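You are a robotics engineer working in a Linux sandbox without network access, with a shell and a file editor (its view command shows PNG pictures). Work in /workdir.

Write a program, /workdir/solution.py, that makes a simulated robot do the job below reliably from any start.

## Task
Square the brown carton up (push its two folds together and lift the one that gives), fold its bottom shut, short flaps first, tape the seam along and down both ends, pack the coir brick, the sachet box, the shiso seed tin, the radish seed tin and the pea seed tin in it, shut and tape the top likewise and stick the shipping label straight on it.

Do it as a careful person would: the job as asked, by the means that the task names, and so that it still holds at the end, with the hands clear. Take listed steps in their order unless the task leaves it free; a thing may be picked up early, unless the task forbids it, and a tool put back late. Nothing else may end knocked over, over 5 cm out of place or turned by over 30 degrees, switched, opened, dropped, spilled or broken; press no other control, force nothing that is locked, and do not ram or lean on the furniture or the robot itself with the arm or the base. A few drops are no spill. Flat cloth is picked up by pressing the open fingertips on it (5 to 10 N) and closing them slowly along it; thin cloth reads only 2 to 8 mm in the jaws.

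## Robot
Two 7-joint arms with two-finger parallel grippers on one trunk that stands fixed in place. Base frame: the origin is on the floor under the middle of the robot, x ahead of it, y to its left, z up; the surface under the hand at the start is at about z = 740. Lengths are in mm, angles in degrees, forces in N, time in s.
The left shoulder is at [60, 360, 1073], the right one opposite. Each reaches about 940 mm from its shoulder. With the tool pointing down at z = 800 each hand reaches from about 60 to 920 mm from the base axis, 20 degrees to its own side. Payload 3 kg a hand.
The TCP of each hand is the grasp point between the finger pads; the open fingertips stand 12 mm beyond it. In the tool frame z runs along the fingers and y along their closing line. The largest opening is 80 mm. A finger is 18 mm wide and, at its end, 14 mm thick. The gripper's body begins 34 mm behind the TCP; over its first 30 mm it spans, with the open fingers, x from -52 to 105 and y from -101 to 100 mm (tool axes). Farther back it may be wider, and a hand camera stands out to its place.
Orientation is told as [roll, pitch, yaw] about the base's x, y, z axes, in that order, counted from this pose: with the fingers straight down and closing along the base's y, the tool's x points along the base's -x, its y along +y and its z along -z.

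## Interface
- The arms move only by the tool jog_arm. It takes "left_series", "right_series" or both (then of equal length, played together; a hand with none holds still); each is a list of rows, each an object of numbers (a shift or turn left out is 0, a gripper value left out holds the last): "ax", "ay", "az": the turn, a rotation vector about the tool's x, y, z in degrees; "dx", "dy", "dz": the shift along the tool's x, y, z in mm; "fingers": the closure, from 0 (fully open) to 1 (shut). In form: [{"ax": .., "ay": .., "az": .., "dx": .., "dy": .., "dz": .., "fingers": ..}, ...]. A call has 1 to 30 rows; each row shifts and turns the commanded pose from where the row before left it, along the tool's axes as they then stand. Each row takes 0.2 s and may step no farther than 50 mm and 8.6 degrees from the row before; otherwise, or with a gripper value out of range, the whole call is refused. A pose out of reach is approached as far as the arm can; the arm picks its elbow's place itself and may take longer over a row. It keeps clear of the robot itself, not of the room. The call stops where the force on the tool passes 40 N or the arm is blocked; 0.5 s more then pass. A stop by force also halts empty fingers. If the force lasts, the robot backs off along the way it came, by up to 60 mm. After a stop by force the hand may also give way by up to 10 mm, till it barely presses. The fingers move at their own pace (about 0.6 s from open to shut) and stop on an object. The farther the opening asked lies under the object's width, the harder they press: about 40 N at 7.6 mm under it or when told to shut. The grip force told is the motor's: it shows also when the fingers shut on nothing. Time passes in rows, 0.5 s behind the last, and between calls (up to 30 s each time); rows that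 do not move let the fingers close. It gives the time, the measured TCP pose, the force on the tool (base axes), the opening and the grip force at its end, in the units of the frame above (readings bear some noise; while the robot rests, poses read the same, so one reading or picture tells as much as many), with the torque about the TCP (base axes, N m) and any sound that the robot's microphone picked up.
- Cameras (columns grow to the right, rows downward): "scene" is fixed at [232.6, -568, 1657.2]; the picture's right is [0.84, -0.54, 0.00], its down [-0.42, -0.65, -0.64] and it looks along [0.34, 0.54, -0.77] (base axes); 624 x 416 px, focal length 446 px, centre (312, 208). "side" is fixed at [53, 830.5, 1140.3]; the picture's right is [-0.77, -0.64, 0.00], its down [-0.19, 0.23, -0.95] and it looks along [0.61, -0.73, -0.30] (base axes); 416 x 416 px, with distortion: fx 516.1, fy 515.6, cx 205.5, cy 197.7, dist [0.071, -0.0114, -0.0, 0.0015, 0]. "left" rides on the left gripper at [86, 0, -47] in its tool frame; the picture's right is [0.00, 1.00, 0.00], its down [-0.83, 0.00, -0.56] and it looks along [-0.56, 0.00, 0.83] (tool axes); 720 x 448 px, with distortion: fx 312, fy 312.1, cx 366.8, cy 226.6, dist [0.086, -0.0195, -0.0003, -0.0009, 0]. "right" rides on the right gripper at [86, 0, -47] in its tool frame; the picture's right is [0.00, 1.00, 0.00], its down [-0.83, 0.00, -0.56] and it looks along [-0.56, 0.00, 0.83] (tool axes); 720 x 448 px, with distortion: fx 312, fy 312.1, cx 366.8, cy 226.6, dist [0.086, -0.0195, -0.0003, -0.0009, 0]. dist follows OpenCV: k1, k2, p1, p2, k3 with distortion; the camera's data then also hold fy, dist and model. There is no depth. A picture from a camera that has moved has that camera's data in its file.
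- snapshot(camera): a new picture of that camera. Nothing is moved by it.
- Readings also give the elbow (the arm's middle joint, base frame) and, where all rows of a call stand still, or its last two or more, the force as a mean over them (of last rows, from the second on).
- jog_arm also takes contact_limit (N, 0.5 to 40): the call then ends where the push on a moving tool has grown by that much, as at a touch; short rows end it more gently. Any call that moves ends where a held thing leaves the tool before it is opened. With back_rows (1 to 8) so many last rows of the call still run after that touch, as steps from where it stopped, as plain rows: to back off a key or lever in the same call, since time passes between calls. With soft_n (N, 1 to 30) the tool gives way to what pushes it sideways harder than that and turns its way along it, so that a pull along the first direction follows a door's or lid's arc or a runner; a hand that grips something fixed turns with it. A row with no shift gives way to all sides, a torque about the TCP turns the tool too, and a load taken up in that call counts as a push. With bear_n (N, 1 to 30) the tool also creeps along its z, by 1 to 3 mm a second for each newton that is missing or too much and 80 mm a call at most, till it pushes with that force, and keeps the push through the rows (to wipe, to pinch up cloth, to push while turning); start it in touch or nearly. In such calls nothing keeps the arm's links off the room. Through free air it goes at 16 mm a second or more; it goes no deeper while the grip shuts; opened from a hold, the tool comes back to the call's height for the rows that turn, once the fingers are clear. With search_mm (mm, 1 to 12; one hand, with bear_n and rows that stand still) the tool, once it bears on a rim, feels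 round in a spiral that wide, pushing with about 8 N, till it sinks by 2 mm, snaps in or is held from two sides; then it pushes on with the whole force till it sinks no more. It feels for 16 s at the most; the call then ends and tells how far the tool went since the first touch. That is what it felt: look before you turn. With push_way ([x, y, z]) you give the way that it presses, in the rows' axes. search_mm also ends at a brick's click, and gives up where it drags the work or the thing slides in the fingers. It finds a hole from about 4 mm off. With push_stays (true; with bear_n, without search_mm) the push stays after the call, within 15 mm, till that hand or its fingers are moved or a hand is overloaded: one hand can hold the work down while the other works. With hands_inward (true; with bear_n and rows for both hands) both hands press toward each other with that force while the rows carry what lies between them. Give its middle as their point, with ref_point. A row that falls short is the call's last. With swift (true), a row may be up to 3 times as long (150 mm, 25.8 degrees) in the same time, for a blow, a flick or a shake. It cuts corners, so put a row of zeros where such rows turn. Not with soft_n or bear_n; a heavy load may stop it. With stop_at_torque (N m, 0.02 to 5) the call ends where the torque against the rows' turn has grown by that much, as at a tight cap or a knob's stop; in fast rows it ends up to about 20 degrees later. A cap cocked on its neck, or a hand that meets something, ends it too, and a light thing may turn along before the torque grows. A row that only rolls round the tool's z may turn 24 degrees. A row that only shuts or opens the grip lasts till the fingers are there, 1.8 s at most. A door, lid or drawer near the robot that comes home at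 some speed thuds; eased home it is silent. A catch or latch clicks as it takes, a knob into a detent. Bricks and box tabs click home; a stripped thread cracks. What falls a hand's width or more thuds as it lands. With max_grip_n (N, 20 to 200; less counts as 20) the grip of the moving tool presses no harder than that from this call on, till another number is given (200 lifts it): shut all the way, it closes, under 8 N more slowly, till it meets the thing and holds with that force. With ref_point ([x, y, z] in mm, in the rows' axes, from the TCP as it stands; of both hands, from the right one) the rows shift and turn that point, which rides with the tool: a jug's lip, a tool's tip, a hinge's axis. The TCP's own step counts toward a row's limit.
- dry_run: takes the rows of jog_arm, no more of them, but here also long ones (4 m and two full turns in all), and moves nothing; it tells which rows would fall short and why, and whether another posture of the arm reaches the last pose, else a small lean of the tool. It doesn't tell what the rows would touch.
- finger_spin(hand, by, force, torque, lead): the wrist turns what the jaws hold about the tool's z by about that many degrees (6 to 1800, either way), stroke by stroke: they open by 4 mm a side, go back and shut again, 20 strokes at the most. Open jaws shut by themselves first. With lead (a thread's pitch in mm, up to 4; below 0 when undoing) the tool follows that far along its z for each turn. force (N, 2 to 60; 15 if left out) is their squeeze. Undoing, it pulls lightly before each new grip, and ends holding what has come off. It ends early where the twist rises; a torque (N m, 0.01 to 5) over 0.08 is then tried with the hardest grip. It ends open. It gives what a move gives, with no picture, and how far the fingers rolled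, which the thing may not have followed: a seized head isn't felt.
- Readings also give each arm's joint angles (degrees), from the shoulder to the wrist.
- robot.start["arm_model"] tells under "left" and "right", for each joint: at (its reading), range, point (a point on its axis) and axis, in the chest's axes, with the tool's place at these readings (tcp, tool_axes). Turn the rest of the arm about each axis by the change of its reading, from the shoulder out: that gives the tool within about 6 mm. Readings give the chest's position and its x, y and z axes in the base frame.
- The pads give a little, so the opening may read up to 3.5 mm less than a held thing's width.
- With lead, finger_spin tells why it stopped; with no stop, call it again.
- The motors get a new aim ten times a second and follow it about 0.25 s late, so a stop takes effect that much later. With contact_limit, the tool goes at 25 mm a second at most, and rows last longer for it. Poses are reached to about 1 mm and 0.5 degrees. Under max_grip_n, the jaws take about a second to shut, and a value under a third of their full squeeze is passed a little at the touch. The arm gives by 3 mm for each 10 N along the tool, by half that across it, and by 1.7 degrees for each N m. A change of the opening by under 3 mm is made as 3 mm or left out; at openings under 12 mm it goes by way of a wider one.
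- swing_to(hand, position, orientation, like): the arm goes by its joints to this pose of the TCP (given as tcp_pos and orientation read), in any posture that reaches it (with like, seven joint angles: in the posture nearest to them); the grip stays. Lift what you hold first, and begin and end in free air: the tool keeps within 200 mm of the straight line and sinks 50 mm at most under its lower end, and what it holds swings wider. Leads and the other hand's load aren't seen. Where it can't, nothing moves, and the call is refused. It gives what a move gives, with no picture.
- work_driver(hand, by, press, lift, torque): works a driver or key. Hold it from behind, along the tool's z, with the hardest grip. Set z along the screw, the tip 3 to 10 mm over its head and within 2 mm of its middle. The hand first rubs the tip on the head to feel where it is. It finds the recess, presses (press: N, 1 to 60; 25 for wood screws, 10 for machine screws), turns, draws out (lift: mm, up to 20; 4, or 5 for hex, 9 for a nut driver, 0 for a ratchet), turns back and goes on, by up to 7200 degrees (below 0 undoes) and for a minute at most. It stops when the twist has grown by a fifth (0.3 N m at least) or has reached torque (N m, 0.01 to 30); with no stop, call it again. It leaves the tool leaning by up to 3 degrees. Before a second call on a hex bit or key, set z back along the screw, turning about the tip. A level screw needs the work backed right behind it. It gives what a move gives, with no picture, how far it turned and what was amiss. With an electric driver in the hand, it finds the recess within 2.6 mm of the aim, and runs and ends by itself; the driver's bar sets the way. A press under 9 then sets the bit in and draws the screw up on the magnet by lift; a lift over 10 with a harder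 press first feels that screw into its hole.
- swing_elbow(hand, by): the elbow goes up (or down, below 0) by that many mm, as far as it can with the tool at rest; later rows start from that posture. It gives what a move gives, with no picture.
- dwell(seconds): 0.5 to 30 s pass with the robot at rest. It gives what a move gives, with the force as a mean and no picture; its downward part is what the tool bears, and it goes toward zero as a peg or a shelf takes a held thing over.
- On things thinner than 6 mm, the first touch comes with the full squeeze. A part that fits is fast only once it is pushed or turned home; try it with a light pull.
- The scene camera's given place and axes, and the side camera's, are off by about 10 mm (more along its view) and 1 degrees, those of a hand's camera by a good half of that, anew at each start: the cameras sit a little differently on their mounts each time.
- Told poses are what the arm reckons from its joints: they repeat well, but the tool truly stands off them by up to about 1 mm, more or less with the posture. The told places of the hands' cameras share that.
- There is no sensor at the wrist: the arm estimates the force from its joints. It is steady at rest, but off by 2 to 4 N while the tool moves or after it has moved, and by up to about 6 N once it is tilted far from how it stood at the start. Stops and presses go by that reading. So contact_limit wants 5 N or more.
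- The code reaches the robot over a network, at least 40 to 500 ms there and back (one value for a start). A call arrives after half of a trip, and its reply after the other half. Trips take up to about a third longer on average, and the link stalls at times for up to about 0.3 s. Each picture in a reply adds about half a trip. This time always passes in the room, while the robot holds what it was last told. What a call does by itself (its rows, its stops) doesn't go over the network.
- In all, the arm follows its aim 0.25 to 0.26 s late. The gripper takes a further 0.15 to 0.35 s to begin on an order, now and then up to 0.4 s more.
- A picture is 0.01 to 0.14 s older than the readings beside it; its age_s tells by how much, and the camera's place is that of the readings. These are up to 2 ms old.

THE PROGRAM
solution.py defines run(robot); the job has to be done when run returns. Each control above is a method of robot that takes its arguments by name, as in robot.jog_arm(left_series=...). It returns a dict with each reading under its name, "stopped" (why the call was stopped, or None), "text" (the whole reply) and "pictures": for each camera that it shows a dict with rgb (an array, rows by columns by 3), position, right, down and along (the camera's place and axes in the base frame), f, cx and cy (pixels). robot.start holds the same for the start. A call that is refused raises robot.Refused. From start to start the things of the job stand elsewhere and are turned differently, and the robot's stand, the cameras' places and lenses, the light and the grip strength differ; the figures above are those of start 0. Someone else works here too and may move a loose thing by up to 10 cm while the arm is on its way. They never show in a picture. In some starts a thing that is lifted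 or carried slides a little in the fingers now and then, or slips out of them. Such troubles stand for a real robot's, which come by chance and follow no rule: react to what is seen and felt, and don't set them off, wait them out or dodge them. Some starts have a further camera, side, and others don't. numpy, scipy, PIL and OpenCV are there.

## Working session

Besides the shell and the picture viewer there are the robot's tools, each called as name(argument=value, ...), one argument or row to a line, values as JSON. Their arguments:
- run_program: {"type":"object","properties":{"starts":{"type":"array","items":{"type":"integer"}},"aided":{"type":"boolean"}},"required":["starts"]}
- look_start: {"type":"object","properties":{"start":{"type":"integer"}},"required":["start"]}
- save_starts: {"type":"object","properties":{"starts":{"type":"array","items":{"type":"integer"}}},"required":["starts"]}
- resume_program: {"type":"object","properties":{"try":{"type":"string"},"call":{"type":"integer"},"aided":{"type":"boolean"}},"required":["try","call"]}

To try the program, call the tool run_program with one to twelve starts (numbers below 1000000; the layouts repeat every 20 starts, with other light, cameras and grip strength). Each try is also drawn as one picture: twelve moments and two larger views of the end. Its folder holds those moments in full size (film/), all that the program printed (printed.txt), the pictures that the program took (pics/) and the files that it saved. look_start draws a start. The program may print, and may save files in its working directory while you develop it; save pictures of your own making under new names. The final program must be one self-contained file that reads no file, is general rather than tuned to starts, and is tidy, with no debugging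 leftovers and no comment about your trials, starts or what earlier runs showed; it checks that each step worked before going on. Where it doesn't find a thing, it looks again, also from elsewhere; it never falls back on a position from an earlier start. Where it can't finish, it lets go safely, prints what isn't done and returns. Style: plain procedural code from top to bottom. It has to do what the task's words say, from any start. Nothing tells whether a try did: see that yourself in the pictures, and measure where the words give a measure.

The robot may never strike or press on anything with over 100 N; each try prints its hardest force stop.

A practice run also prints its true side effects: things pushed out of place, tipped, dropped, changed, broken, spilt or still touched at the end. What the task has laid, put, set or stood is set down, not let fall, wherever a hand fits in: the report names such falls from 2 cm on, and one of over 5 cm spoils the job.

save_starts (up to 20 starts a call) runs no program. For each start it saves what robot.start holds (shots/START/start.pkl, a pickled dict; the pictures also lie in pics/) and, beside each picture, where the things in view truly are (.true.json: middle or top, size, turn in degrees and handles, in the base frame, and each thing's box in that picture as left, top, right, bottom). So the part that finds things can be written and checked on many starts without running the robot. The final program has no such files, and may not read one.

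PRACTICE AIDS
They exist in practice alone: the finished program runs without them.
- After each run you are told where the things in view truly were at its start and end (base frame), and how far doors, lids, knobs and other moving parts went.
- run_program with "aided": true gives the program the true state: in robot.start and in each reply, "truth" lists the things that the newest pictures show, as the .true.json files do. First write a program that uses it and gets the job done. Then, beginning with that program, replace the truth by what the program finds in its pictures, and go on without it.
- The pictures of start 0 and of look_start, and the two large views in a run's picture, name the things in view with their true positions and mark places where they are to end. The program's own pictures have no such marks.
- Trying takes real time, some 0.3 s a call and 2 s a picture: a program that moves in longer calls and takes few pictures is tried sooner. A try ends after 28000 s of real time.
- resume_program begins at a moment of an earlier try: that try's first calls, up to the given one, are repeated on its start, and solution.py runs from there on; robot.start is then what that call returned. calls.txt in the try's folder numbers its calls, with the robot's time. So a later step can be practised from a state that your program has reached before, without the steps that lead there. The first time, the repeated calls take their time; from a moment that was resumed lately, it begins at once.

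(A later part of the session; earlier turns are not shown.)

```bash
cd /workdir/dev; cat src/job.py src/flaps.py src/hold.py
```

```text
# ---------------------------------------------------------------- the job

def make_up_carton():
    achieve(lambda: 'spot' in S, survey)
    achieve(lambda: has_form('tube'), square_up)
    achieve(lambda: has_form('bottom up'), stand_bottom_up)


def turn_carton_over():
    achieve(lambda: has_form('on end'), stand_on_end)
    achieve(lambda: has_form('upright'), stand_upright)
    open_top()


def label_carton():
    achieve(is_labelled, stick_label)


STEPS = [
    ('squaring the carton', make_up_carton),
    ('folding its bottom', fold_bottom),
    ('taping its bottom', tape_seam),
    ('turning it over', turn_carton_over),
    ('packing the goods', pack_goods),
    ('folding its top', fold_top),
    ('taping its top', tape_seam),
    ('sticking the label on', label_carton),
]


def begin(robot):
    """Sets up the state, with a first guess at the carton in the middle of the table."""
    S.clear()
    S.update(robot=robot, reply=robot.start, model=robot.start['arm_model'], chest=V(*robot.start['chest position']), shelf=515)
    S.update(form='flat', centre=V(520, 0, 0), heading=10, skew=0, flaps=np.zeros(4))
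    S.update(carrying=False, pinching=False, packed=set(), astray=set(), misplaced=[], upturned={})
    S.update({'seen at': None, 'held': dict.fromkeys(HANDS), 'way back': {}})
    S.update({key: {hand: [] for hand in HANDS} for key in ('load', 'dead ends')})
    for hand in HANDS:
        S[hand] = pose_of(hand)


def run(robot):
    begin(robot)
    for number, (_, step) in enumerate(STEPS):
        try:
            step()
        except (Trouble, Failure) as reason:
            let_go()
            print('Stopped, because %s. Not done: %s.' % (reason, ', '.join(what for what, _ in STEPS[number:])))
            return
    print('The carton is packed, taped and labelled.')


# ---------------------------------------------------------------- flaps

LONG, SHORT = slice(0, 2), slice(2, 4)  # a flap's angle is 0 where it stands straight up and 90 where it is shut


def flaps(pair):
    find_carton()
    return S['flaps'][pair]


def on_flaps(pair, angle, reach, lean, face=1, off=(0, 0)):
    """Both hands' poses with a fingertip on each flap of a pair, reach mm from its hinge, or off that outward and upward.

    The fingers are on the flaps' outer faces, or with face -1 on their inner ones. The hands lean and their cameras face outward."""
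    poses, up = [], V(0, 0, 1)
    half, drop = (112, 5.75) if pair is SHORT else (77, 1.75)
    for side in (1, -1):
        out = side * (V(-1, 0, 0) if pair is SHORT else V(0, 1, 0))
        hinge = (half + off[0]) * out + (S['top'] - drop + off[1]) * up
        R = frame(-out * sind(lean) - up * cosd(lean), out)
        along, normal = up * cosd(angle) - out * sind(angle), face * (out * cosd(angle) + up * sind(angle))
        if face == 1 and angle < -lean:
            pose = place(R, V(-10.75, 0, reach - 63), hinge + 75 * along)
        else:
            pose = place(R, V(0, 0, 12), hinge + reach * along + (1.75 + 9 * abs(R[:, 0] @ normal)) * normal)
        poses.append(within(flat(S['centre'], S['heading']), pose))
    return poses


def work_flaps(before, stroke, after, opening=0):
    ready_both(before + stroke[::3] + after)
    make_sure_of_carton()
    both(before[1:], opening=opening, mm=15)
    both(stroke, mm=8)
    act('dwell', seconds=3)
    both(after, mm=15)


def splay_flaps(pair, to):
    """Bends two flaps outward from inside. They spring back by two fifths of the way."""
    work_flaps([on_flaps(pair, 0, reach, 12, -1, (-8, 0)) for reach in (105, 60)],
               [on_flaps(pair, angle, 60, np.interp(angle, [-40, 0], [0, 12]), -1) for angle in np.arange(0, to - 1, -7.5)],
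               [on_flaps(pair, to * share, 60, 0, -1) for share in (0.85, 0.7, 0.5)] + [on_flaps(pair, -60, 60, 0, -1, (10, 80))])
    S['flaps'][pair] = 0.56 * to


def raising(pair, to):
    """Both hands' poses before, in and after a stroke that bends two splayed flaps up and inward."""
    start, lean = min(flaps(pair).min() - 2, -30), 30 * (pair is LONG)
    stroke = [on_flaps(pair, angle, np.interp(angle, [-75, -30, 30, 90], [50, 60, 60, 42]), np.interp(angle, [-50, 60], [0, lean]))
              for angle in np.arange(to, start, -7.5)[::-1]]
    easing = [on_flaps(pair, to * share, 55, lean * 5 / 6) for share in (0.75, 0.4)]
    return ([on_flaps(pair, start, 50, 0, 1, off) for off in ((20, 70), (14, 0))], stroke,
            easing + [on_flaps(pair, to * 0.3, 60, lean * 2 / 3, 1, (25, 90))])


def raise_flaps(pair, to):
    work_flaps(*raising(pair, to))
    S['flaps'][pair] = 0.65 * to - 17


def fold_short_flaps():
    """Folds the short flaps far into the carton, so that they spring back no farther than level, unless goods may lie under them."""
    start, end = min(flaps(SHORT).min(), 0), 116 if S['misplaced'] else 155
    stroke = [on_flaps(SHORT, angle, np.interp(angle, [30, 90, 150], [60, 44, 35]), 14)
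              for angle in np.arange(end, start - 1, -7.75)[::-1]]
    work_flaps([on_flaps(SHORT, start, 60, 14, 1, off) for off in ((12, 50), (12, 0))], stroke,
               stroke[-2:-12:-3] + [on_flaps(SHORT, 70, 50, 14, 1, (10, 90))])
    S['flaps'][SHORT] = 0.57 * end


def fold_long_flaps():
    """Bends the long flaps over the short ones. Where those may spring up, one hand holds them down while the other folds."""
    if not S['misplaced'] or flaps(LONG).max() > -35:
        return raise_flaps(LONG, 90 if S['form'] == 'bottom up' else 95)
    before, stroke, after = raising(LONG, 95)
    lefts, rights = zip(*before, *stroke)
    hold = on_flaps(LONG, 103, 42, 10)[0]
    first = [(raised(hold, 90), rights[0])] + [(hold, right) for right in rights[1:]]
    second = [(left, rights[-1]) for left in (raised(hold, 90), *lefts)]
    work_flaps(first[:2], first[2:] + second, after, opening=80)
    S['flaps'][:] = 45, 45, 88, 88


def fold_shut():
    achieve(lambda: flaps(SHORT).min() > 55, fold_short_flaps)
    achieve(lambda: flaps(LONG).min() > 28, fold_long_flaps)


def fold_bottom():
    set_carton(WORKING)
    achieve(lambda: flaps(LONG).max() < -35, lambda: splay_flaps(LONG, -90))
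    fold_shut()


def open_top():
    set_carton(WORKING)
    achieve(lambda: flaps(LONG).max() < -55, lambda: splay_flaps(LONG, -120))
    achieve(lambda: flaps(SHORT).max() < -58, lambda: splay_flaps(SHORT, -127.5))


def fold_top():
    achieve(lambda: flaps(SHORT).min() > -30, lambda: raise_flaps(SHORT, 8))
    fold_shut()


# ---------------------------------------------------------------- taking, putting back and trying again

def look_closely(hand, name, pick):
    """Lowers an open hand till it is just over a thing, and looks whether that is still there."""
    go(hand, raised(pick, 45))
    settle()
    was = S['at'][name]
    quality, figures = locate(look_of(name), was, [snap(hand)], 60)
    if quality < 0.2 or np.linalg.norm(figures[:2] - was[:2]) > 8:
        raise Trouble('the %s has been moved' % name)


def reach_round(hand, name, pick):
    if go(hand, pick, mm=4, contact_limit=12):
        raise Trouble('the fingers did not pass round the %s' % name)


def grasp(hand, name, pick, size=None, max_grip_n=200):
    """Brings the fingers round a thing and shuts them. Checks its size, if that is known."""
    reach_round(hand, name, pick)
    act('jog_arm', **{hand + '_series': [{'fingers': 1}]}, max_grip_n=max_grip_n)
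    settle()
    S['held'][hand], S['way back'][hand] = name, [pick]
    if size and abs(width(hand) - size) > 5:
        raise Trouble('the %s hand missed its grip on the %s' % (hand, name))


def take(hand, name, pick, size):
    """Grips a thing of this size and lifts it a little."""
    look_closely(hand, name, pick)
    grasp(hand, name, pick, size)
    go(hand, raised(pick, 20), mm=8)


def follow(hand, way, mm=28, deg=6):
    """Carries a thing through these poses, and notes them as the way back."""
    for pose in way:
        go(hand, pose, mm=mm, deg=deg)
        S['way back'][hand].append(pose)


def release(hand, opening):
    set_opening([hand], opening)
    S['held'][hand], S['load'][hand] = None, []


def put_back(hand):
    """Takes a thing back along the way it came, lowers it till it rests, and lets go."""
    pick, *way = S['way back'][hand]
    go(hand, *way[::-1], raised(pick, 18), mm=30, deg=6)
    go(hand, pick, mm=3, contact_limit=12)
    release(hand, min(width(hand) + 22, 80))
    go(hand, raised(pick, 45), *way[:1])


def still_holds(hand):
    """Whether a hand holds what it took, once its fingers have come to rest. If that has left them, notes where."""
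    name = S['held'][hand]
    if name:
        settle()
        if width(hand) > 10:
            return True
        S['at'][name][:2] = S[hand][0][:2]
        S['astray'].add(name)
        release(hand, 0)
    return False


def draw_back(hand):
    away = V(0, 0, 40) if still_holds(hand) else -35 * S[hand][1][:, 2]
    if S['held'][hand] or S[hand][0][2] < 1050:
        with suppress(Trouble):
            go(hand, shifted(S[hand], away), mm=12)
        with suppress(Trouble):
            go(hand, raised(S[hand], max(1000 - S[hand][0][2], 0)), mm=15)


def let_go():
    """Sets down what the hands carry and draws them back."""
    S.update({hand: pose_of(hand) for hand in HANDS})
    if S['carrying']:
        S['carrying'] = False
        with suppress(Trouble):
            both([[raised(S[hand], -150) for hand in HANDS]], mm=4, contact_limit=10)
    for hand in HANDS[::-1]:
        draw_back(hand)
    for hand in HANDS * 2:
        try:
            if still_holds(hand):
                put_back(hand)
        except Trouble:
            draw_back(hand)


def achieve(done, action, tries=4):
    """Repeats an action, letting go after any trouble, till the look at its result is satisfied."""
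    trouble = Trouble('it did not work out in %d tries' % tries)
    for attempt in range(tries + 1):
        try:
            if done():
                return
            if attempt < tries:
                action()
        except Trouble as latest:
            trouble = latest
            let_go()
    raise Failure(trouble)
```

```bash
cd /workdir/dev; cp /workdir/solution.py final_v4.py; rm -rf src_v4; cp -r src src_v4
```

```text
(no output)
```

run_program(
  starts=[902,904,906,907,908,910,911,912,915,917],
)

```text
start 902: the program ran to its end; ended at 1673 s after 1050 calls; force stops 0; side effects: none; picture: runs/151_start902/film.png
truly, at the start (base frame, mm): coir brick middle [598.0, 317.0, 763.0], turned -153.0 degrees; brown carton inside top [363.0, 13.0, 818.0], turned -69.0 degrees; sachet box middle [541.0, 445.0, 761.0], turned -160.0 degrees; shiso seed tin middle [446.0, 427.0, 766.0], turned -164.0 degrees; radish seed tin middle [484.0, 343.0, 766.0], turned -154.0 degrees; pea seed tin middle [521.0, 259.0, 766.0], turned -144.0 degrees; shipping label middle [523.0, -452.0, 815.0], turned -92.0 degrees; carton leaflet middle [828.0, -190.0, 873.0], turned -86.0 degrees; brown carton back top flap middle [541.0, -80.0, 751.0], turned to 0.0 degrees (shut 90.0, open 0.0); picking board middle [528.0, 362.0, 743.0], turned -156.0 degrees; red tape gun middle [500.0, -290.0, 769.0], turned 13.0 degrees; brown carton back wall middle [458.0, -111.0, 751.0], turned to 178.0 degrees (shut 90.0, open 0.0); brown carton front top flap middle [488.0, 60.0, 742.0], turned to 0.0 degrees (shut 90.0, open 0.0); brown carton right bottom flap middle [391.0, -174.0, 744.0], turned to -0.0 degrees (shut 90.0, open 0.0); brown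 carton left top flap middle [472.0, 92.0, 748.0], turned to 0.0 degrees (shut 90.0, open 0.0); brown carton back bottom flap middle [375.0, -143.0, 751.0], turned to 0.0 degrees (shut 90.0, open 0.0)
truly, at the end (base frame, mm): brown carton middle [513.0, 67.0, 792.0], turned 27.0 degrees; coir brick middle [559.0, 31.0, 763.0], turned -153.0 degrees; brown carton inside top [547.0, -1.0, 748.0], turned 27.0 degrees; sachet box middle [505.0, 13.0, 762.0], turned 28.0 degrees; radish seed tin middle [527.0, 37.0, 798.0], turned 98.0 degrees; pea seed tin middle [553.0, -13.0, 803.0], turned 75.0 degrees; shipping label middle [569.0, -26.0, 845.0], turned -61.0 degrees; brown carton back top flap middle [567.0, -35.0, 843.0], turned to 90.2 degrees (shut 90.0, open 0.0); brown carton front top flap middle [530.0, 33.0, 843.0], turned to 90.2 degrees (shut 90.0, open 0.0); brown carton left top flap middle [482.0, -33.0, 839.0], turned to 89.9 degrees (shut 90.0, open 0.0); red tape gun middle [486.0, -274.0, 769.0], turned 5.0 degrees; brown carton right top flap middle [614.0, 32.0, 839.0], turned to 89.9 degrees (shut 90.0, open 0.0); brown carton back wall middle [584.0, -69.0, 792.0], turned to 90.9 degrees (shut 90.0, open 0.0); brown carton left wall middle [448.0, -51.0, 792.0], turned to 89.1 degrees (shut 90.0, open 0.0); brown carton right wall middle [648.0, 50.0, 792.0], turned to 89.1 degrees (shut 90.0, open 0.0); picking board middle [528.0, 362.0, 743.0], turned -156.0 degrees
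truly, parts that move: brown carton back top flap turns from 90 (shut) to 0 (open) degrees: 0 at the start, -116.9 to 90.3 on the way, 90.2 at the end; brown carton back wall turns from 90 (shut) to 0 (open) degrees: 178 at the start, 45 to 178 on the way, 90.9 at the end; brown carton front top flap turns from 90 (shut) to 0 (open) degrees: 0 at the start, -116.9 to 90.3 on the way, 90.2 at the end; brown carton right bottom flap turns from 90 (shut) to 0 (open) degrees: -0 at the start, -0 to 152.1 on the way, 89.7 at the end; brown carton left top flap turns from 90 (shut) to 0 (open) degrees: 0 at the start, -123.9 to 152.6 on the way, 89.9 at the end; brown carton back bottom flap turns from 90 (shut) to 0 (open) degrees: 0 at the start, -88.7 to 90.3 on the way, 90 at the end; brown carton left wall turns from 90 (shut) to 0 (open) degrees: 2 at the start, 2 to 135 on the way, 89.1 at the end; brown carton right wall turns from 90 (shut) to 0 (open) degrees: 2 at the start, 2 to 135 on the way, 89.1 at the end
The carton is packed, taped and labelled.

start 904: the program ran to its end; ended at 2011 s after 1058 calls; force stops 0; side effects: none; picture: runs/151_start904/film.png
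truly, at the start (base frame, mm): brown carton middle [483.0, 106.0, 742.0], turned -70.0 degrees; coir brick middle [494.0, 349.0, 763.0], turned 177.0 degrees; brown carton inside top [441.0, 91.0, 818.0], turned -70.0 degrees; sachet box middle [509.0, 488.0, 761.0], turned 170.0 degrees; shiso seed tin middle [417.0, 520.0, 766.0], turned 166.0 degrees; radish seed tin middle [408.0, 428.0, 766.0], turned 176.0 degrees; pea seed tin middle [398.0, 337.0, 766.0], turned -174.0 degrees; shipping label middle [533.0, -408.0, 815.0], turned -92.0 degrees; brown carton back top flap middle [617.0, -6.0, 751.0], turned to 0.0 degrees (shut 90.0, open 0.0); brown carton right top flap middle [625.0, -40.0, 744.0], turned to -0.0 degrees (shut 90.0, open 0.0); brown carton back wall middle [533.0, -35.0, 751.0], turned to 178.0 degrees (shut 90.0, open 0.0); picking board middle [455.0, 423.0, 743.0], turned 174.0 degrees; brown carton right wall middle [545.0, -69.0, 744.0], turned to 2.0 degrees (shut 90.0, open 0.0); brown carton front top flap middle [566.0, 136.0, 742.0], turned to 0.0 degrees (shut 90.0, open 0.0); brown carton left top flap middle [551.0, 167.0, 748.0], turned to 0.0 degrees (shut 90.0, open 0.0); brown carton back bottom flap middle [449.0, -65.0, 751.0], turned to 0.0 degrees (shut 90.0, open 0.0)
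truly, at the end (base frame, mm): brown carton middle [513.0, 95.0, 792.0], turned 28.0 degrees; coir brick middle [561.0, 61.0, 763.0], turned 29.0 degrees; brown carton inside top [549.0, 27.0, 748.0], turned 28.0 degrees; sachet box middle [508.0, 41.0, 761.0], turned 30.0 degrees; shiso seed tin middle [555.0, -25.0, 766.0], turned 4.0 degrees; radish seed tin middle [530.0, 63.0, 798.0], turned 72.0 degrees; pea seed tin middle [556.0, 16.0, 803.0], turned 84.0 degrees; shipping label middle [570.0, -1.0, 845.0], turned -61.0 degrees; brown carton front top flap middle [531.0, 61.0, 843.0], turned to 90.2 degrees (shut 90.0, open 0.0); brown carton back top flap middle [571.0, -5.0, 843.0], turned to 90.1 degrees (shut 90.0, open 0.0); brown carton left top flap middle [485.0, -6.0, 839.0], turned to 89.9 degrees (shut 90.0, open 0.0); red tape gun middle [464.0, -249.0, 769.0], turned 12.0 degrees; brown carton right top flap middle [616.0, 62.0, 839.0], turned to 89.9 degrees (shut 90.0, open 0.0); brown carton back wall middle [589.0, -39.0, 792.0], turned to 91.5 degrees (shut 90.0, open 0.0); brown carton left wall middle [452.0, -25.0, 792.0], turned to 88.5 degrees (shut 90.0, open 0.0); brown carton right wall middle [649.0, 81.0, 792.0], turned to 88.5 degrees (shut 90.0, open 0.0)
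truly, parts that move: brown carton back top flap turns from 90 (shut) to 0 (open) degrees: 0 at the start, -116.2 to 90.3 on the way, 90.1 at the end; brown carton right top flap turns from 90 (shut) to 0 (open) degrees: -0 at the start, -126.2 to 151.3 on the way, 89.9 at the end; brown carton back wall turns from 90 (shut) to 0 (open) degrees: 178 at the start, 45 to 178 on the way, 91.5 at the end; brown carton right wall turns from 90 (shut) to 0 (open) degrees: 2 at the start, 2 to 135 on the way, 88.5 at the end; brown carton front top flap turns from 90 (shut) to 0 (open) degrees: 0 at the start, -117.5 to 90.3 on the way, 90.2 at the end; brown carton left top flap turns from 90 (shut) to 0 (open) degrees: 0 at the start, -126.1 to 150.3 on the way, 89.9 at the end; brown carton back bottom flap turns from 90 (shut) to 0 (open) degrees: 0 at the start, -88.4 to 90.3 on the way, 90 at the end; brown carton right bottom flap turns from 90 (shut) to 0 (open) degrees: -0 at the start, -0 to 149.3 on the way, 89.7 at the end
The carton is packed, taped and labelled.

start 906: the program ran to its end; ended at 1694 s after 969 calls; force stops 0; side effects: none; picture: runs/151_start906/film.png
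truly, at the start (base frame, mm): brown carton middle [610.0, 135.0, 742.0], turned -86.0 degrees; coir brick middle [587.0, 495.0, 763.0], turned 10.0 degrees; brown carton inside top [566.0, 132.0, 818.0], turned -86.0 degrees; sachet box middle [604.0, 356.0, 761.0], turned 3.0 degrees; shiso seed tin middle [700.0, 346.0, 766.0], turned -1.0 degrees; radish seed tin middle [689.0, 437.0, 766.0], turned 9.0 degrees; pea seed tin middle [678.0, 528.0, 766.0], turned 19.0 degrees; shipping label middle [649.0, -406.0, 815.0], turned -95.0 degrees; brown carton back bottom flap middle [531.0, -20.0, 751.0], turned to 0.0 degrees (shut 90.0, open 0.0); brown carton right bottom flap middle [537.0, -55.0, 744.0], turned to -0.0 degrees (shut 90.0, open 0.0); brown carton back wall middle [620.0, -14.0, 751.0], turned to 178.0 degrees (shut 90.0, open 0.0); brown carton right wall middle [622.0, -50.0, 744.0], turned to 2.0 degrees (shut 90.0, open 0.0); brown carton front bottom flap middle [522.0, 130.0, 742.0], turned to 0.0 degrees (shut 90.0, open 0.0); brown carton left bottom flap middle [523.0, 165.0, 748.0], turned to 0.0 degrees (shut 90.0, open 0.0); brown carton back top flap middle [708.0, -9.0, 751.0], turned to 0.0 degrees (shut 90.0, open 0.0); red tape gun middle [630.0, -235.0, 769.0], turned 8.0 degrees
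truly, at the end (base frame, mm): brown carton middle [511.0, 111.0, 792.0], turned 28.0 degrees; coir brick middle [558.0, 77.0, 763.0], turned -151.0 degrees; brown carton inside top [547.0, 43.0, 748.0], turned 28.0 degrees; sachet box middle [505.0, 56.0, 761.0], turned -151.0 degrees; shiso seed tin middle [553.0, -8.0, 766.0], turned -160.0 degrees; radish seed tin middle [527.0, 82.0, 798.0], turned -97.0 degrees; pea seed tin middle [553.0, 34.0, 803.0], turned -86.0 degrees; shipping label middle [565.0, 13.0, 845.0], turned -61.0 degrees; brown carton front top flap middle [528.0, 77.0, 843.0], turned to 90.2 degrees (shut 90.0, open 0.0); brown carton back top flap middle [568.0, 11.0, 843.0], turned to 90.2 degrees (shut 90.0, open 0.0); brown carton left top flap middle [483.0, 10.0, 839.0], turned to 89.9 degrees (shut 90.0, open 0.0); brown carton right top flap middle [613.0, 78.0, 839.0], turned to 89.9 degrees (shut 90.0, open 0.0); red tape gun middle [623.0, -230.0, 769.0], turned 3.0 degrees; brown carton back wall middle [586.0, -23.0, 792.0], turned to 91.3 degrees (shut 90.0, open 0.0); brown carton left wall middle [449.0, -9.0, 792.0], turned to 88.7 degrees (shut 90.0, open 0.0); brown carton right wall middle [647.0, 96.0, 792.0], turned to 88.7 degrees (shut 90.0, open 0.0)
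truly, parts that move: brown carton back bottom flap turns from 90 (shut) to 0 (open) degrees: 0 at the start, -89.1 to 90.3 on the way, 90 at the end; brown carton right bottom flap turns from 90 (shut) to 0 (open) degrees: -0 at the start, -0 to 149.8 on the way, 89.7 at the end; brown carton back wall turns from 90 (shut) to 0 (open) degrees: 178 at the start, 45 to 178 on the way, 91.3 at the end; brown carton right wall turns from 90 (shut) to 0 (open) degrees: 2 at the start, 2 to 135 on the way, 88.7 at the end; brown carton front bottom flap turns from 90 (shut) to 0 (open) degrees: 0 at the start, -89 to 90.3 on the way, 90 at the end; brown carton left bottom flap turns from 90 (shut) to 0 (open) degrees: 0 at the start, 0 to 148.2 on the way, 89.7 at the end; brown carton back top flap turns from 90 (shut) to 0 (open) degrees: 0 at the start, -117.3 to 90.3 on the way, 90.2 at the end; brown carton left wall turns from 90 (shut) to 0 (open) degrees: 2 at the start, 2 to 135 on the way, 88.7 at the end
The carton is packed, taped and labelled.

start 907: the program ran to its end; ended at 1690 s after 1009 calls; force stops 0; side effects: none; picture: runs/151_start907/film.png
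truly, at the start (base frame, mm): brown carton middle [410.0, 105.0, 742.0], turned -90.0 degrees; coir brick middle [385.0, 419.0, 763.0], turned 76.0 degrees; brown carton inside top [365.0, 105.0, 818.0], turned -90.0 degrees; sachet box middle [519.0, 379.0, 761.0], turned 69.0 degrees; shiso seed tin middle [567.0, 463.0, 766.0], turned 65.0 degrees; radish seed tin middle [479.0, 489.0, 766.0], turned 75.0 degrees; pea seed tin middle [391.0, 515.0, 766.0], turned 85.0 degrees; shipping label middle [472.0, -400.0, 815.0], turned -90.0 degrees; brown carton back top flap middle [499.0, -45.0, 751.0], turned to 0.0 degrees (shut 90.0, open 0.0); picking board middle [465.0, 443.0, 743.0], turned 73.0 degrees; brown carton front top flap middle [499.0, 105.0, 742.0], turned to 0.0 degrees (shut 90.0, open 0.0); brown carton left top flap middle [495.0, 140.0, 748.0], turned to 0.0 degrees (shut 90.0, open 0.0); brown carton back wall middle [410.0, -45.0, 751.0], turned to 178.0 degrees (shut 90.0, open 0.0); brown carton right wall middle [410.0, -80.0, 744.0], turned to 2.0 degrees (shut 90.0, open 0.0); carton leaflet middle [735.0, -190.0, 873.0], turned -90.0 degrees; brown carton left wall middle [410.0, 140.0, 748.0], turned to 2.0 degrees (shut 90.0, open 0.0)
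truly, at the end (base frame, mm): brown carton middle [450.0, 106.0, 792.0], turned 28.0 degrees; coir brick middle [499.0, 73.0, 763.0], turned 30.0 degrees; brown carton inside top [486.0, 39.0, 748.0], turned 28.0 degrees; sachet box middle [447.0, 53.0, 761.0], turned 30.0 degrees; shiso seed tin middle [492.0, -12.0, 766.0], turned -97.0 degrees; radish seed tin middle [468.0, 75.0, 798.0], turned -25.0 degrees; pea seed tin middle [496.0, 28.0, 803.0], turned -13.0 degrees; shipping label middle [507.0, 10.0, 845.0], turned -61.0 degrees; brown carton back top flap middle [510.0, 8.0, 843.0], turned to 90.2 degrees (shut 90.0, open 0.0); brown carton front top flap middle [468.0, 73.0, 843.0], turned to 90.2 degrees (shut 90.0, open 0.0); red tape gun middle [442.0, -236.0, 769.0], turned 2.0 degrees; brown carton left top flap middle [423.0, 6.0, 839.0], turned to 89.9 degrees (shut 90.0, open 0.0); brown carton right top flap middle [554.0, 74.0, 839.0], turned to 89.9 degrees (shut 90.0, open 0.0); brown carton back wall middle [528.0, -26.0, 792.0], turned to 92.2 degrees (shut 90.0, open 0.0); brown carton left wall middle [390.0, -13.0, 792.0], turned to 87.8 degrees (shut 90.0, open 0.0); brown carton right wall middle [587.0, 93.0, 792.0], turned to 87.8 degrees (shut 90.0, open 0.0)
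truly, parts that move: brown carton back top flap turns from 90 (shut) to 0 (open) degrees: 0 at the start, -117.3 to 90.3 on the way, 90.2 at the end; brown carton front top flap turns from 90 (shut) to 0 (open) degrees: 0 at the start, -118.4 to 90.3 on the way, 90.2 at the end; brown carton left top flap turns from 90 (shut) to 0 (open) degrees: 0 at the start, -127.1 to 151.3 on the way, 89.9 at the end; brown carton back wall turns from 90 (shut) to 0 (open) degrees: 178 at the start, 45 to 178 on the way, 92.2 at the end; brown carton right wall turns from 90 (shut) to 0 (open) degrees: 2 at the start, 2 to 135 on the way, 87.8 at the end; brown carton left wall turns from 90 (shut) to 0 (open) degrees: 2 at the start, 2 to 135 on the way, 87.8 at the end; brown carton right bottom flap turns from 90 (shut) to 0 (open) degrees: -0 at the start, -0 to 153.5 on the way, 89.7 at the end; brown carton left bottom flap turns from 90 (shut) to 0 (open) degrees: 0 at the start, 0 to 150.7 on the way, 89.7 at the end
The carton is packed, taped and labelled.

start 908: the program ran to its end; ended at 1863 s after 1123 calls; force stops 0; side effects: none; picture: runs/151_start908/film.png
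truly, at the start (base frame, mm): brown carton middle [560.0, 5.0, 742.0], turned -90.0 degrees; coir brick middle [627.0, 354.0, 763.0], turned -87.0 degrees; brown carton inside top [515.0, 5.0, 818.0], turned -90.0 degrees; sachet box middle [487.0, 356.0, 761.0], turned -95.0 degrees; shiso seed tin middle [465.0, 262.0, 766.0], turned -98.0 degrees; radish seed tin middle [557.0, 261.0, 766.0], turned -88.0 degrees; pea seed tin middle [649.0, 260.0, 766.0], turned -78.0 degrees; shipping label middle [622.0, -500.0, 815.0], turned -90.0 degrees; picking board middle [557.0, 309.0, 743.0], turned -91.0 degrees; brown carton back top flap middle [649.0, -145.0, 751.0], turned to 0.0 degrees (shut 90.0, open 0.0); brown carton right top flap middle [645.0, -180.0, 744.0], turned to -0.0 degrees (shut 90.0, open 0.0); brown carton back wall middle [560.0, -145.0, 751.0], turned to 178.0 degrees (shut 90.0, open 0.0); brown carton right wall middle [560.0, -180.0, 744.0], turned to 2.0 degrees (shut 90.0, open 0.0); brown carton front top flap middle [649.0, 5.0, 742.0], turned to 0.0 degrees (shut 90.0, open 0.0); carton leaflet middle [885.0, -290.0, 873.0], turned -90.0 degrees; brown carton left top flap middle [645.0, 40.0, 748.0], turned to 0.0 degrees (shut 90.0, open 0.0)
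truly, at the end (base frame, mm): brown carton middle [519.0, 9.0, 792.0], turned 29.0 degrees; coir brick middle [568.0, -25.0, 763.0], turned -150.0 degrees; brown carton inside top [556.0, -58.0, 748.0], turned 29.0 degrees; sachet box middle [514.0, -45.0, 762.0], turned -149.0 degrees; shiso seed tin middle [562.0, -110.0, 766.0], turned 101.0 degrees; radish seed tin middle [536.0, -22.0, 798.0], turned 166.0 degrees; pea seed tin middle [563.0, -68.0, 803.0], turned 178.0 degrees; shipping label middle [577.0, -87.0, 845.0], turned -60.0 degrees; brown carton front top flap middle [537.0, -24.0, 843.0], turned to 90.2 degrees (shut 90.0, open 0.0); brown carton back top flap middle [578.0, -90.0, 843.0], turned to 90.2 degrees (shut 90.0, open 0.0); brown carton left top flap middle [492.0, -92.0, 839.0], turned to 89.9 degrees (shut 90.0, open 0.0); brown carton right top flap middle [623.0, -23.0, 839.0], turned to 89.9 degrees (shut 90.0, open 0.0); red tape gun middle [589.0, -338.0, 769.0], turned 2.0 degrees; brown carton back wall middle [597.0, -123.0, 792.0], turned to 91.8 degrees (shut 90.0, open 0.0); brown carton left wall middle [460.0, -111.0, 792.0], turned to 88.2 degrees (shut 90.0, open 0.0); brown carton right wall middle [656.0, -3.0, 792.0], turned to 88.2 degrees (shut 90.0, open 0.0)
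truly, parts that move: brown carton back top flap turns from 90 (shut) to 0 (open) degrees: 0 at the start, -116.4 to 90.3 on the way, 90.2 at the end; brown carton right top flap turns from 90 (shut) to 0 (open) degrees: -0 at the start, -126 to 151.2 on the way, 89.9 at the end; brown carton back wall turns from 90 (shut) to 0 (open) degrees: 178 at the start, 45 to 178 on the way, 91.8 at the end; brown carton right wall turns from 90 (shut) to 0 (open) degrees: 2 at the start, 2 to 135 on the way, 88.2 at the end; brown carton front top flap turns from 90 (shut) to 0 (open) degrees: 0 at the start, -118.8 to 90.3 on the way, 90.2 at the end; brown carton left top flap turns from 90 (shut) to 0 (open) degrees: 0 at the start, -126.6 to 151.7 on the way, 89.9 at the end; brown carton right bottom flap turns from 90 (shut) to 0 (open) degrees: -0 at the start, -0 to 151.9 on the way, 89.7 at the end; brown carton back bottom flap turns from 90 (shut) to 0 (open) degrees: 0 at the start, -89.1 to 90.3 on the way, 90 at the end
The carton is packed, taped and labelled.

start 910: the program ran to its end; ended at 1673 s after 930 calls; force stops 0; side effects: none; picture: runs/151_start910/film.png
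truly, at the start (base frame, mm): brown carton middle [648.0, 204.0, 742.0], turned -78.0 degrees; coir brick middle [548.0, 431.0, 763.0], turned 103.0 degrees; brown carton inside top [604.0, 195.0, 818.0], turned -78.0 degrees; sachet box middle [686.0, 456.0, 761.0], turned 96.0 degrees; shiso seed tin middle [691.0, 553.0, 766.0], turned 92.0 degrees; radish seed tin middle [600.0, 536.0, 766.0], turned 102.0 degrees; pea seed tin middle [510.0, 520.0, 766.0], turned 112.0 degrees; shipping label middle [700.0, -362.0, 815.0], turned -85.0 degrees; brown carton back bottom flap middle [592.0, 39.0, 751.0], turned to 0.0 degrees (shut 90.0, open 0.0); red tape gun middle [620.0, -154.0, 769.0], turned 10.0 degrees; brown carton right bottom flap middle [603.0, 6.0, 744.0], turned to -0.0 degrees (shut 90.0, open 0.0); brown carton back wall middle [679.0, 58.0, 751.0], turned to 178.0 degrees (shut 90.0, open 0.0); brown carton right wall middle [687.0, 23.0, 744.0], turned to 2.0 degrees (shut 90.0, open 0.0); picking board middle [609.0, 489.0, 743.0], turned 100.0 degrees; brown carton right top flap middle [770.0, 41.0, 744.0], turned to -0.0 degrees (shut 90.0, open 0.0); brown carton back top flap middle [766.0, 76.0, 751.0], turned to 0.0 degrees (shut 90.0, open 0.0)
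truly, at the end (base frame, mm): brown carton middle [564.0, 185.0, 792.0], turned 28.0 degrees; coir brick middle [611.0, 151.0, 763.0], turned 29.0 degrees; brown carton inside top [600.0, 117.0, 748.0], turned 28.0 degrees; sachet box middle [557.0, 130.0, 762.0], turned 29.0 degrees; shiso seed tin middle [605.0, 65.0, 766.0], turned -69.0 degrees; radish seed tin middle [579.0, 155.0, 798.0], turned -3.0 degrees; pea seed tin middle [606.0, 107.0, 803.0], turned 7.0 degrees; shipping label middle [619.0, 90.0, 845.0], turned -61.0 degrees; brown carton front top flap middle [582.0, 151.0, 843.0], turned to 90.2 degrees (shut 90.0, open 0.0); brown carton back top flap middle [620.0, 84.0, 843.0], turned to 90.2 degrees (shut 90.0, open 0.0); brown carton left top flap middle [536.0, 83.0, 839.0], turned to 89.9 degrees (shut 90.0, open 0.0); red tape gun middle [619.0, -150.0, 769.0], turned 11.0 degrees; brown carton right top flap middle [666.0, 153.0, 839.0], turned to 89.9 degrees (shut 90.0, open 0.0); brown carton back wall middle [639.0, 51.0, 792.0], turned to 90.8 degrees (shut 90.0, open 0.0); brown carton left wall middle [503.0, 64.0, 792.0], turned to 89.2 degrees (shut 90.0, open 0.0); brown carton right wall middle [699.0, 171.0, 792.0], turned to 89.2 degrees (shut 90.0, open 0.0)
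truly, parts that move: brown carton back bottom flap turns from 90 (shut) to 0 (open) degrees: 0 at the start, -89.4 to 90.3 on the way, 90 at the end; brown carton right bottom flap turns from 90 (shut) to 0 (open) degrees: -0 at the start, -0 to 151.5 on the way, 89.7 at the end; brown carton back wall turns from 90 (shut) to 0 (open) degrees: 178 at the start, 45 to 178 on the way, 90.8 at the end; brown carton right wall turns from 90 (shut) to 0 (open) degrees: 2 at the start, 2 to 135 on the way, 89.2 at the end; brown carton right top flap turns from 90 (shut) to 0 (open) degrees: -0 at the start, -127.5 to 151 on the way, 89.9 at the end; brown carton back top flap turns from 90 (shut) to 0 (open) degrees: 0 at the start, -117.7 to 90.3 on the way, 90.2 at the end; brown carton left bottom flap turns from 90 (shut) to 0 (open) degrees: 0 at the start, 0 to 147.9 on the way, 89.7 at the end; brown carton left wall turns from 90 (shut) to 0 (open) degrees: 2 at the start, 2 to 135 on the way, 89.2 at the end
The carton is packed, taped and labelled.

start 911: the program ran to its end; ended at 1683 s after 955 calls; force stops 0; side effects: none; picture: runs/151_start911/film.png
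truly, at the start (base frame, mm): brown carton middle [582.0, 53.0, 742.0], turned -95.0 degrees; coir brick middle [579.0, 254.0, 763.0], turned 98.0 degrees; brown carton inside top [538.0, 56.0, 818.0], turned -95.0 degrees; sachet box middle [719.0, 265.0, 761.0], turned 91.0 degrees; shiso seed tin middle [733.0, 361.0, 766.0], turned 87.0 degrees; radish seed tin middle [642.0, 353.0, 766.0], turned 97.0 degrees; pea seed tin middle [550.0, 346.0, 766.0], turned 107.0 degrees; shipping label middle [660.0, -506.0, 815.0], turned -94.0 degrees; brown carton back bottom flap middle [481.0, -89.0, 751.0], turned to 0.0 degrees (shut 90.0, open 0.0); brown carton right bottom flap middle [482.0, -125.0, 744.0], turned to -0.0 degrees (shut 90.0, open 0.0); brown carton front bottom flap middle [494.0, 60.0, 742.0], turned to 0.0 degrees (shut 90.0, open 0.0); brown carton back wall middle [570.0, -97.0, 751.0], turned to 178.0 degrees (shut 90.0, open 0.0); brown carton left bottom flap middle [501.0, 95.0, 748.0], turned to 0.0 degrees (shut 90.0, open 0.0); brown carton right wall middle [567.0, -132.0, 744.0], turned to 2.0 degrees (shut 90.0, open 0.0); picking board middle [645.0, 305.0, 743.0], turned 95.0 degrees; brown carton left wall middle [585.0, 88.0, 748.0], turned to 2.0 degrees (shut 90.0, open 0.0)
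truly, at the end (base frame, mm): brown carton middle [520.0, 15.0, 792.0], turned 28.0 degrees; coir brick middle [569.0, -18.0, 763.0], turned 30.0 degrees; brown carton inside top [556.0, -52.0, 748.0], turned 28.0 degrees; sachet box middle [515.0, -38.0, 762.0], turned 30.0 degrees; shiso seed tin middle [562.0, -104.0, 766.0], turned -68.0 degrees; radish seed tin middle [537.0, -15.0, 798.0], turned -10.0 degrees; pea seed tin middle [566.0, -63.0, 803.0], turned 2.0 degrees; shipping label middle [578.0, -78.0, 845.0], turned -61.0 degrees; brown carton front top flap middle [538.0, -18.0, 843.0], turned to 90.2 degrees (shut 90.0, open 0.0); brown carton back top flap middle [580.0, -83.0, 843.0], turned to 90.2 degrees (shut 90.0, open 0.0); brown carton left top flap middle [493.0, -84.0, 839.0], turned to 89.9 degrees (shut 90.0, open 0.0); brown carton right top flap middle [624.0, -17.0, 839.0], turned to 89.9 degrees (shut 90.0, open 0.0); red tape gun middle [604.0, -325.0, 769.0], turned 11.0 degrees; brown carton back wall middle [598.0, -117.0, 792.0], turned to 92.4 degrees (shut 90.0, open 0.0); brown carton left wall middle [460.0, -104.0, 792.0], turned to 87.6 degrees (shut 90.0, open 0.0); brown carton right wall middle [657.0, 2.0, 792.0], turned to 87.6 degrees (shut 90.0, open 0.0)
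truly, parts that move: brown carton back bottom flap turns from 90 (shut) to 0 (open) degrees: 0 at the start, -89.1 to 90.3 on the way, 90 at the end; brown carton right bottom flap turns from 90 (shut) to 0 (open) degrees: -0 at the start, -0 to 151.4 on the way, 89.7 at the end; brown carton front bottom flap turns from 90 (shut) to 0 (open) degrees: 0 at the start, -88.2 to 90.3 on the way, 90 at the end; brown carton back wall turns from 90 (shut) to 0 (open) degrees: 178 at the start, 45 to 178 on the way, 92.4 at the end; brown carton left bottom flap turns from 90 (shut) to 0 (open) degrees: 0 at the start, 0 to 150.4 on the way, 89.7 at the end; brown carton right wall turns from 90 (shut) to 0 (open) degrees: 2 at the start, 2 to 135 on the way, 87.6 at the end; brown carton left wall turns from 90 (shut) to 0 (open) degrees: 2 at the start, 2 to 135 on the way, 87.6 at the end; brown carton back top flap turns from 90 (shut) to 0 (open) degrees: 0 at the start, -116.2 to 90.3 on the way, 90.2 at the end
The carton is packed, taped and labelled.

start 912: the program ran to its end; ended at 1732 s after 1025 calls; force stops 0; side effects: none; picture: runs/151_start912/film.png
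truly, at the start (base frame, mm): brown carton middle [537.0, -24.0, 742.0], turned -80.0 degrees; coir brick middle [643.0, 392.0, 763.0], turned -36.0 degrees; brown carton inside top [493.0, -31.0, 818.0], turned -80.0 degrees; sachet box middle [555.0, 283.0, 761.0], turned -43.0 degrees; shiso seed tin middle [615.0, 207.0, 766.0], turned -47.0 degrees; radish seed tin middle [673.0, 279.0, 766.0], turned -37.0 degrees; pea seed tin middle [730.0, 351.0, 766.0], turned -27.0 degrees; shipping label middle [622.0, -550.0, 815.0], turned -90.0 degrees; brown carton back top flap middle [650.0, -156.0, 751.0], turned to 0.0 degrees (shut 90.0, open 0.0); brown carton back wall middle [563.0, -171.0, 751.0], turned to 178.0 degrees (shut 90.0, open 0.0); brown carton right wall middle [569.0, -206.0, 744.0], turned to 2.0 degrees (shut 90.0, open 0.0); red tape gun middle [591.0, -386.0, 769.0], turned 9.0 degrees; picking board middle [635.0, 309.0, 743.0], turned -39.0 degrees; carton leaflet middle [902.0, -314.0, 873.0], turned -98.0 degrees; brown carton back bottom flap middle [475.0, -186.0, 751.0], turned to 0.0 degrees (shut 90.0, open 0.0); brown carton right bottom flap middle [485.0, -220.0, 744.0], turned to -0.0 degrees (shut 90.0, open 0.0)
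truly, at the end (base frame, mm): brown carton middle [511.0, -40.0, 792.0], turned 28.0 degrees; coir brick middle [560.0, -74.0, 763.0], turned 30.0 degrees; brown carton inside top [548.0, -107.0, 748.0], turned 28.0 degrees; sachet box middle [507.0, -95.0, 761.0], turned -150.0 degrees; shiso seed tin middle [554.0, -159.0, 766.0], turned 161.0 degrees; radish seed tin middle [527.0, -69.0, 798.0], turned -140.0 degrees; pea seed tin middle [552.0, -117.0, 803.0], turned -128.0 degrees; shipping label middle [568.0, -133.0, 845.0], turned -61.0 degrees; brown carton front top flap middle [529.0, -73.0, 843.0], turned to 90.2 degrees (shut 90.0, open 0.0); brown carton back top flap middle [570.0, -139.0, 843.0], turned to 90.2 degrees (shut 90.0, open 0.0); brown carton left top flap middle [484.0, -141.0, 839.0], turned to 89.9 degrees (shut 90.0, open 0.0); brown carton right top flap middle [615.0, -72.0, 839.0], turned to 89.9 degrees (shut 90.0, open 0.0); red tape gun middle [586.0, -380.0, 769.0], turned 3.0 degrees; brown carton back wall middle [588.0, -173.0, 792.0], turned to 91.8 degrees (shut 90.0, open 0.0); brown carton left wall middle [451.0, -160.0, 792.0], turned to 88.2 degrees (shut 90.0, open 0.0); brown carton right wall middle [648.0, -53.0, 792.0], turned to 88.2 degrees (shut 90.0, open 0.0)
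truly, parts that move: brown carton back top flap turns from 90 (shut) to 0 (open) degrees: 0 at the start, -115.6 to 90.3 on the way, 90.2 at the end; brown carton back wall turns from 90 (shut) to 0 (open) degrees: 178 at the start, 45 to 178 on the way, 91.8 at the end; brown carton right wall turns from 90 (shut) to 0 (open) degrees: 2 at the start, 2 to 135 on the way, 88.2 at the end; brown carton back bottom flap turns from 90 (shut) to 0 (open) degrees: 0 at the start, -88.6 to 90.3 on the way, 90 at the end; brown carton right bottom flap turns from 90 (shut) to 0 (open) degrees: -0 at the start, -0 to 151.1 on the way, 89.7 at the end; brown carton right top flap turns from 90 (shut) to 0 (open) degrees: -0 at the start, -127.3 to 148.2 on the way, 89.9 at the end; brown carton left top flap turns from 90 (shut) to 0 (open) degrees: 0 at the start, -127.4 to 152.8 on the way, 89.9 at the end; brown carton left wall turns from 90 (shut) to 0 (open) degrees: 2 at the start, 2 to 135 on the way, 88.2 at the end
The carton is packed, taped and labelled.

start 915: the program ran to its end; ended at 1654 s after 927 calls; force stops 0; side effects: none; picture: runs/151_start915/film.png
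truly, at the start (base frame, mm): brown carton middle [503.0, 77.0, 742.0], turned -94.0 degrees; coir brick middle [673.0, 337.0, 763.0], turned -168.0 degrees; brown carton inside top [459.0, 80.0, 818.0], turned -94.0 degrees; sachet box middle [650.0, 476.0, 761.0], turned -175.0 degrees; shiso seed tin middle [554.0, 482.0, 766.0], turned -179.0 degrees; radish seed tin middle [569.0, 392.0, 766.0], turned -169.0 degrees; pea seed tin middle [583.0, 301.0, 766.0], turned -159.0 degrees; shipping label middle [621.0, -471.0, 815.0], turned -79.0 degrees; brown carton back wall middle [493.0, -72.0, 751.0], turned to 178.0 degrees (shut 90.0, open 0.0); brown carton back bottom flap middle [404.0, -66.0, 751.0], turned to 0.0 degrees (shut 90.0, open 0.0); brown carton back top flap middle [581.0, -79.0, 751.0], turned to 0.0 degrees (shut 90.0, open 0.0); brown carton right bottom flap middle [406.0, -101.0, 744.0], turned to -0.0 degrees (shut 90.0, open 0.0); brown carton front bottom flap middle [415.0, 84.0, 742.0], turned to 0.0 degrees (shut 90.0, open 0.0); brown carton left wall middle [506.0, 112.0, 748.0], turned to 2.0 degrees (shut 90.0, open 0.0); brown carton front top flap middle [592.0, 71.0, 742.0], turned to 0.0 degrees (shut 90.0, open 0.0); brown carton left bottom flap middle [421.0, 118.0, 748.0], turned to 0.0 degrees (shut 90.0, open 0.0)
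truly, at the end (base frame, mm): brown carton middle [517.0, 62.0, 792.0], turned 28.0 degrees; coir brick middle [566.0, 29.0, 763.0], turned 30.0 degrees; brown carton inside top [554.0, -5.0, 748.0], turned 28.0 degrees; sachet box middle [515.0, 10.0, 761.0], turned 30.0 degrees; shiso seed tin middle [561.0, -57.0, 766.0], turned 19.0 degrees; radish seed tin middle [535.0, 32.0, 798.0], turned 87.0 degrees; pea seed tin middle [563.0, -17.0, 803.0], turned 97.0 degrees; shipping label middle [575.0, -31.0, 845.0], turned -61.0 degrees; brown carton front top flap middle [535.0, 29.0, 843.0], turned to 90.2 degrees (shut 90.0, open 0.0); brown carton back top flap middle [576.0, -37.0, 843.0], turned to 90.2 degrees (shut 90.0, open 0.0); brown carton left top flap middle [490.0, -38.0, 839.0], turned to 89.9 degrees (shut 90.0, open 0.0); red tape gun middle [551.0, -281.0, 769.0], turned 12.0 degrees; brown carton right top flap middle [621.0, 30.0, 839.0], turned to 89.9 degrees (shut 90.0, open 0.0); brown carton back wall middle [594.0, -71.0, 792.0], turned to 91.7 degrees (shut 90.0, open 0.0); brown carton left wall middle [457.0, -58.0, 792.0], turned to 88.3 degrees (shut 90.0, open 0.0); brown carton right wall middle [654.0, 49.0, 792.0], turned to 88.3 degrees (shut 90.0, open 0.0)
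truly, parts that move: brown carton back wall turns from 90 (shut) to 0 (open) degrees: 178 at the start, 45 to 178 on the way, 91.7 at the end; brown carton back bottom flap turns from 90 (shut) to 0 (open) degrees: 0 at the start, -88.6 to 90.3 on the way, 90 at the end; brown carton back top flap turns from 90 (shut) to 0 (open) degrees: 0 at the start, -119.3 to 90.3 on the way, 90.2 at the end; brown carton right bottom flap turns from 90 (shut) to 0 (open) degrees: -0 at the start, -0 to 151.2 on the way, 89.7 at the end; brown carton front bottom flap turns from 90 (shut) to 0 (open) degrees: 0 at the start, -88.7 to 90.3 on the way, 90 at the end; brown carton left wall turns from 90 (shut) to 0 (open) degrees: 2 at the start, 2 to 135 on the way, 88.3 at the end; brown carton front top flap turns from 90 (shut) to 0 (open) degrees: 0 at the start, -116.8 to 90.3 on the way, 90.2 at the end; brown carton left bottom flap turns from 90 (shut) to 0 (open) degrees: 0 at the start, 0 to 149.5 on the way, 89.7 at the end
The carton is packed, taped and labelled.

start 917: the program ran to its end; ended at 1973 s after 1123 calls; force stops 0; side effects: none; picture: runs/151_start917/film.png
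truly, at the start (base frame, mm): brown carton middle [409.0, 48.0, 742.0], turned -70.0 degrees; coir brick middle [524.0, 294.0, 763.0], turned -166.0 degrees; brown carton inside top [367.0, 33.0, 818.0], turned -70.0 degrees; sachet box middle [499.0, 431.0, 761.0], turned -173.0 degrees; shiso seed tin middle [402.0, 436.0, 766.0], turned -177.0 degrees; radish seed tin middle [419.0, 345.0, 766.0], turned -167.0 degrees; pea seed tin middle [436.0, 255.0, 766.0], turned -157.0 degrees; shipping label middle [551.0, -453.0, 815.0], turned -94.0 degrees; brown carton back wall middle [461.0, -92.0, 751.0], turned to 178.0 degrees (shut 90.0, open 0.0); brown carton back top flap middle [544.0, -61.0, 751.0], turned to 0.0 degrees (shut 90.0, open 0.0); brown carton right wall middle [474.0, -125.0, 744.0], turned to 2.0 degrees (shut 90.0, open 0.0); brown carton right top flap middle [553.0, -95.0, 744.0], turned to -0.0 degrees (shut 90.0, open 0.0); brown carton back bottom flap middle [378.0, -123.0, 751.0], turned to 0.0 degrees (shut 90.0, open 0.0); brown carton right bottom flap middle [394.0, -155.0, 744.0], turned to -0.0 degrees (shut 90.0, open 0.0); picking board middle [466.0, 354.0, 743.0], turned -169.0 degrees; brown carton front top flap middle [492.0, 79.0, 742.0], turned to 0.0 degrees (shut 90.0, open 0.0)
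truly, at the end (base frame, mm): brown carton middle [511.0, 51.0, 792.0], turned 29.0 degrees; coir brick middle [561.0, 19.0, 763.0], turned 29.0 degrees; brown carton inside top [548.0, -16.0, 748.0], turned 29.0 degrees; sachet box middle [509.0, -2.0, 761.0], turned 31.0 degrees; shiso seed tin middle [557.0, -66.0, 766.0], turned 21.0 degrees; radish seed tin middle [529.0, 21.0, 798.0], turned 89.0 degrees; pea seed tin middle [558.0, -26.0, 803.0], turned 100.0 degrees; shipping label middle [570.0, -44.0, 845.0], turned -60.0 degrees; brown carton front top flap middle [529.0, 18.0, 843.0], turned to 90.2 degrees (shut 90.0, open 0.0); brown carton back top flap middle [572.0, -47.0, 843.0], turned to 90.1 degrees (shut 90.0, open 0.0); red tape gun middle [490.0, -284.0, 769.0], turned 9.0 degrees; brown carton left top flap middle [485.0, -48.0, 839.0], turned to 89.9 degrees (shut 90.0, open 0.0); brown carton right top flap middle [616.0, 20.0, 839.0], turned to 89.9 degrees (shut 90.0, open 0.0); brown carton back wall middle [590.0, -80.0, 792.0], turned to 92.6 degrees (shut 90.0, open 0.0); brown carton left wall middle [453.0, -68.0, 792.0], turned to 87.4 degrees (shut 90.0, open 0.0); brown carton right wall middle [649.0, 39.0, 792.0], turned to 87.4 degrees (shut 90.0, open 0.0)
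truly, parts that move: brown carton back wall turns from 90 (shut) to 0 (open) degrees: 178 at the start, 45 to 178 on the way, 92.6 at the end; brown carton back top flap turns from 90 (shut) to 0 (open) degrees: 0 at the start, -114.1 to 90.3 on the way, 90.1 at the end; brown carton right wall turns from 90 (shut) to 0 (open) degrees: 2 at the start, 2 to 135 on the way, 87.4 at the end; brown carton right top flap turns from 90 (shut) to 0 (open) degrees: -0 at the start, -127.1 to 151.3 on the way, 89.9 at the end; brown carton back bottom flap turns from 90 (shut) to 0 (open) degrees: 0 at the start, -88.9 to 90.3 on the way, 90 at the end; brown carton right bottom flap turns from 90 (shut) to 0 (open) degrees: -0 at the start, -0 to 151.9 on the way, 89.7 at the end; brown carton front top flap turns from 90 (shut) to 0 (open) degrees: 0 at the start, -119.4 to 90.3 on the way, 90.2 at the end; brown carton left top flap turns from 90 (shut) to 0 (open) degrees: 0 at the start, -126.3 to 151.8 on the way, 89.9 at the end
The carton is packed, taped and labelled.
```

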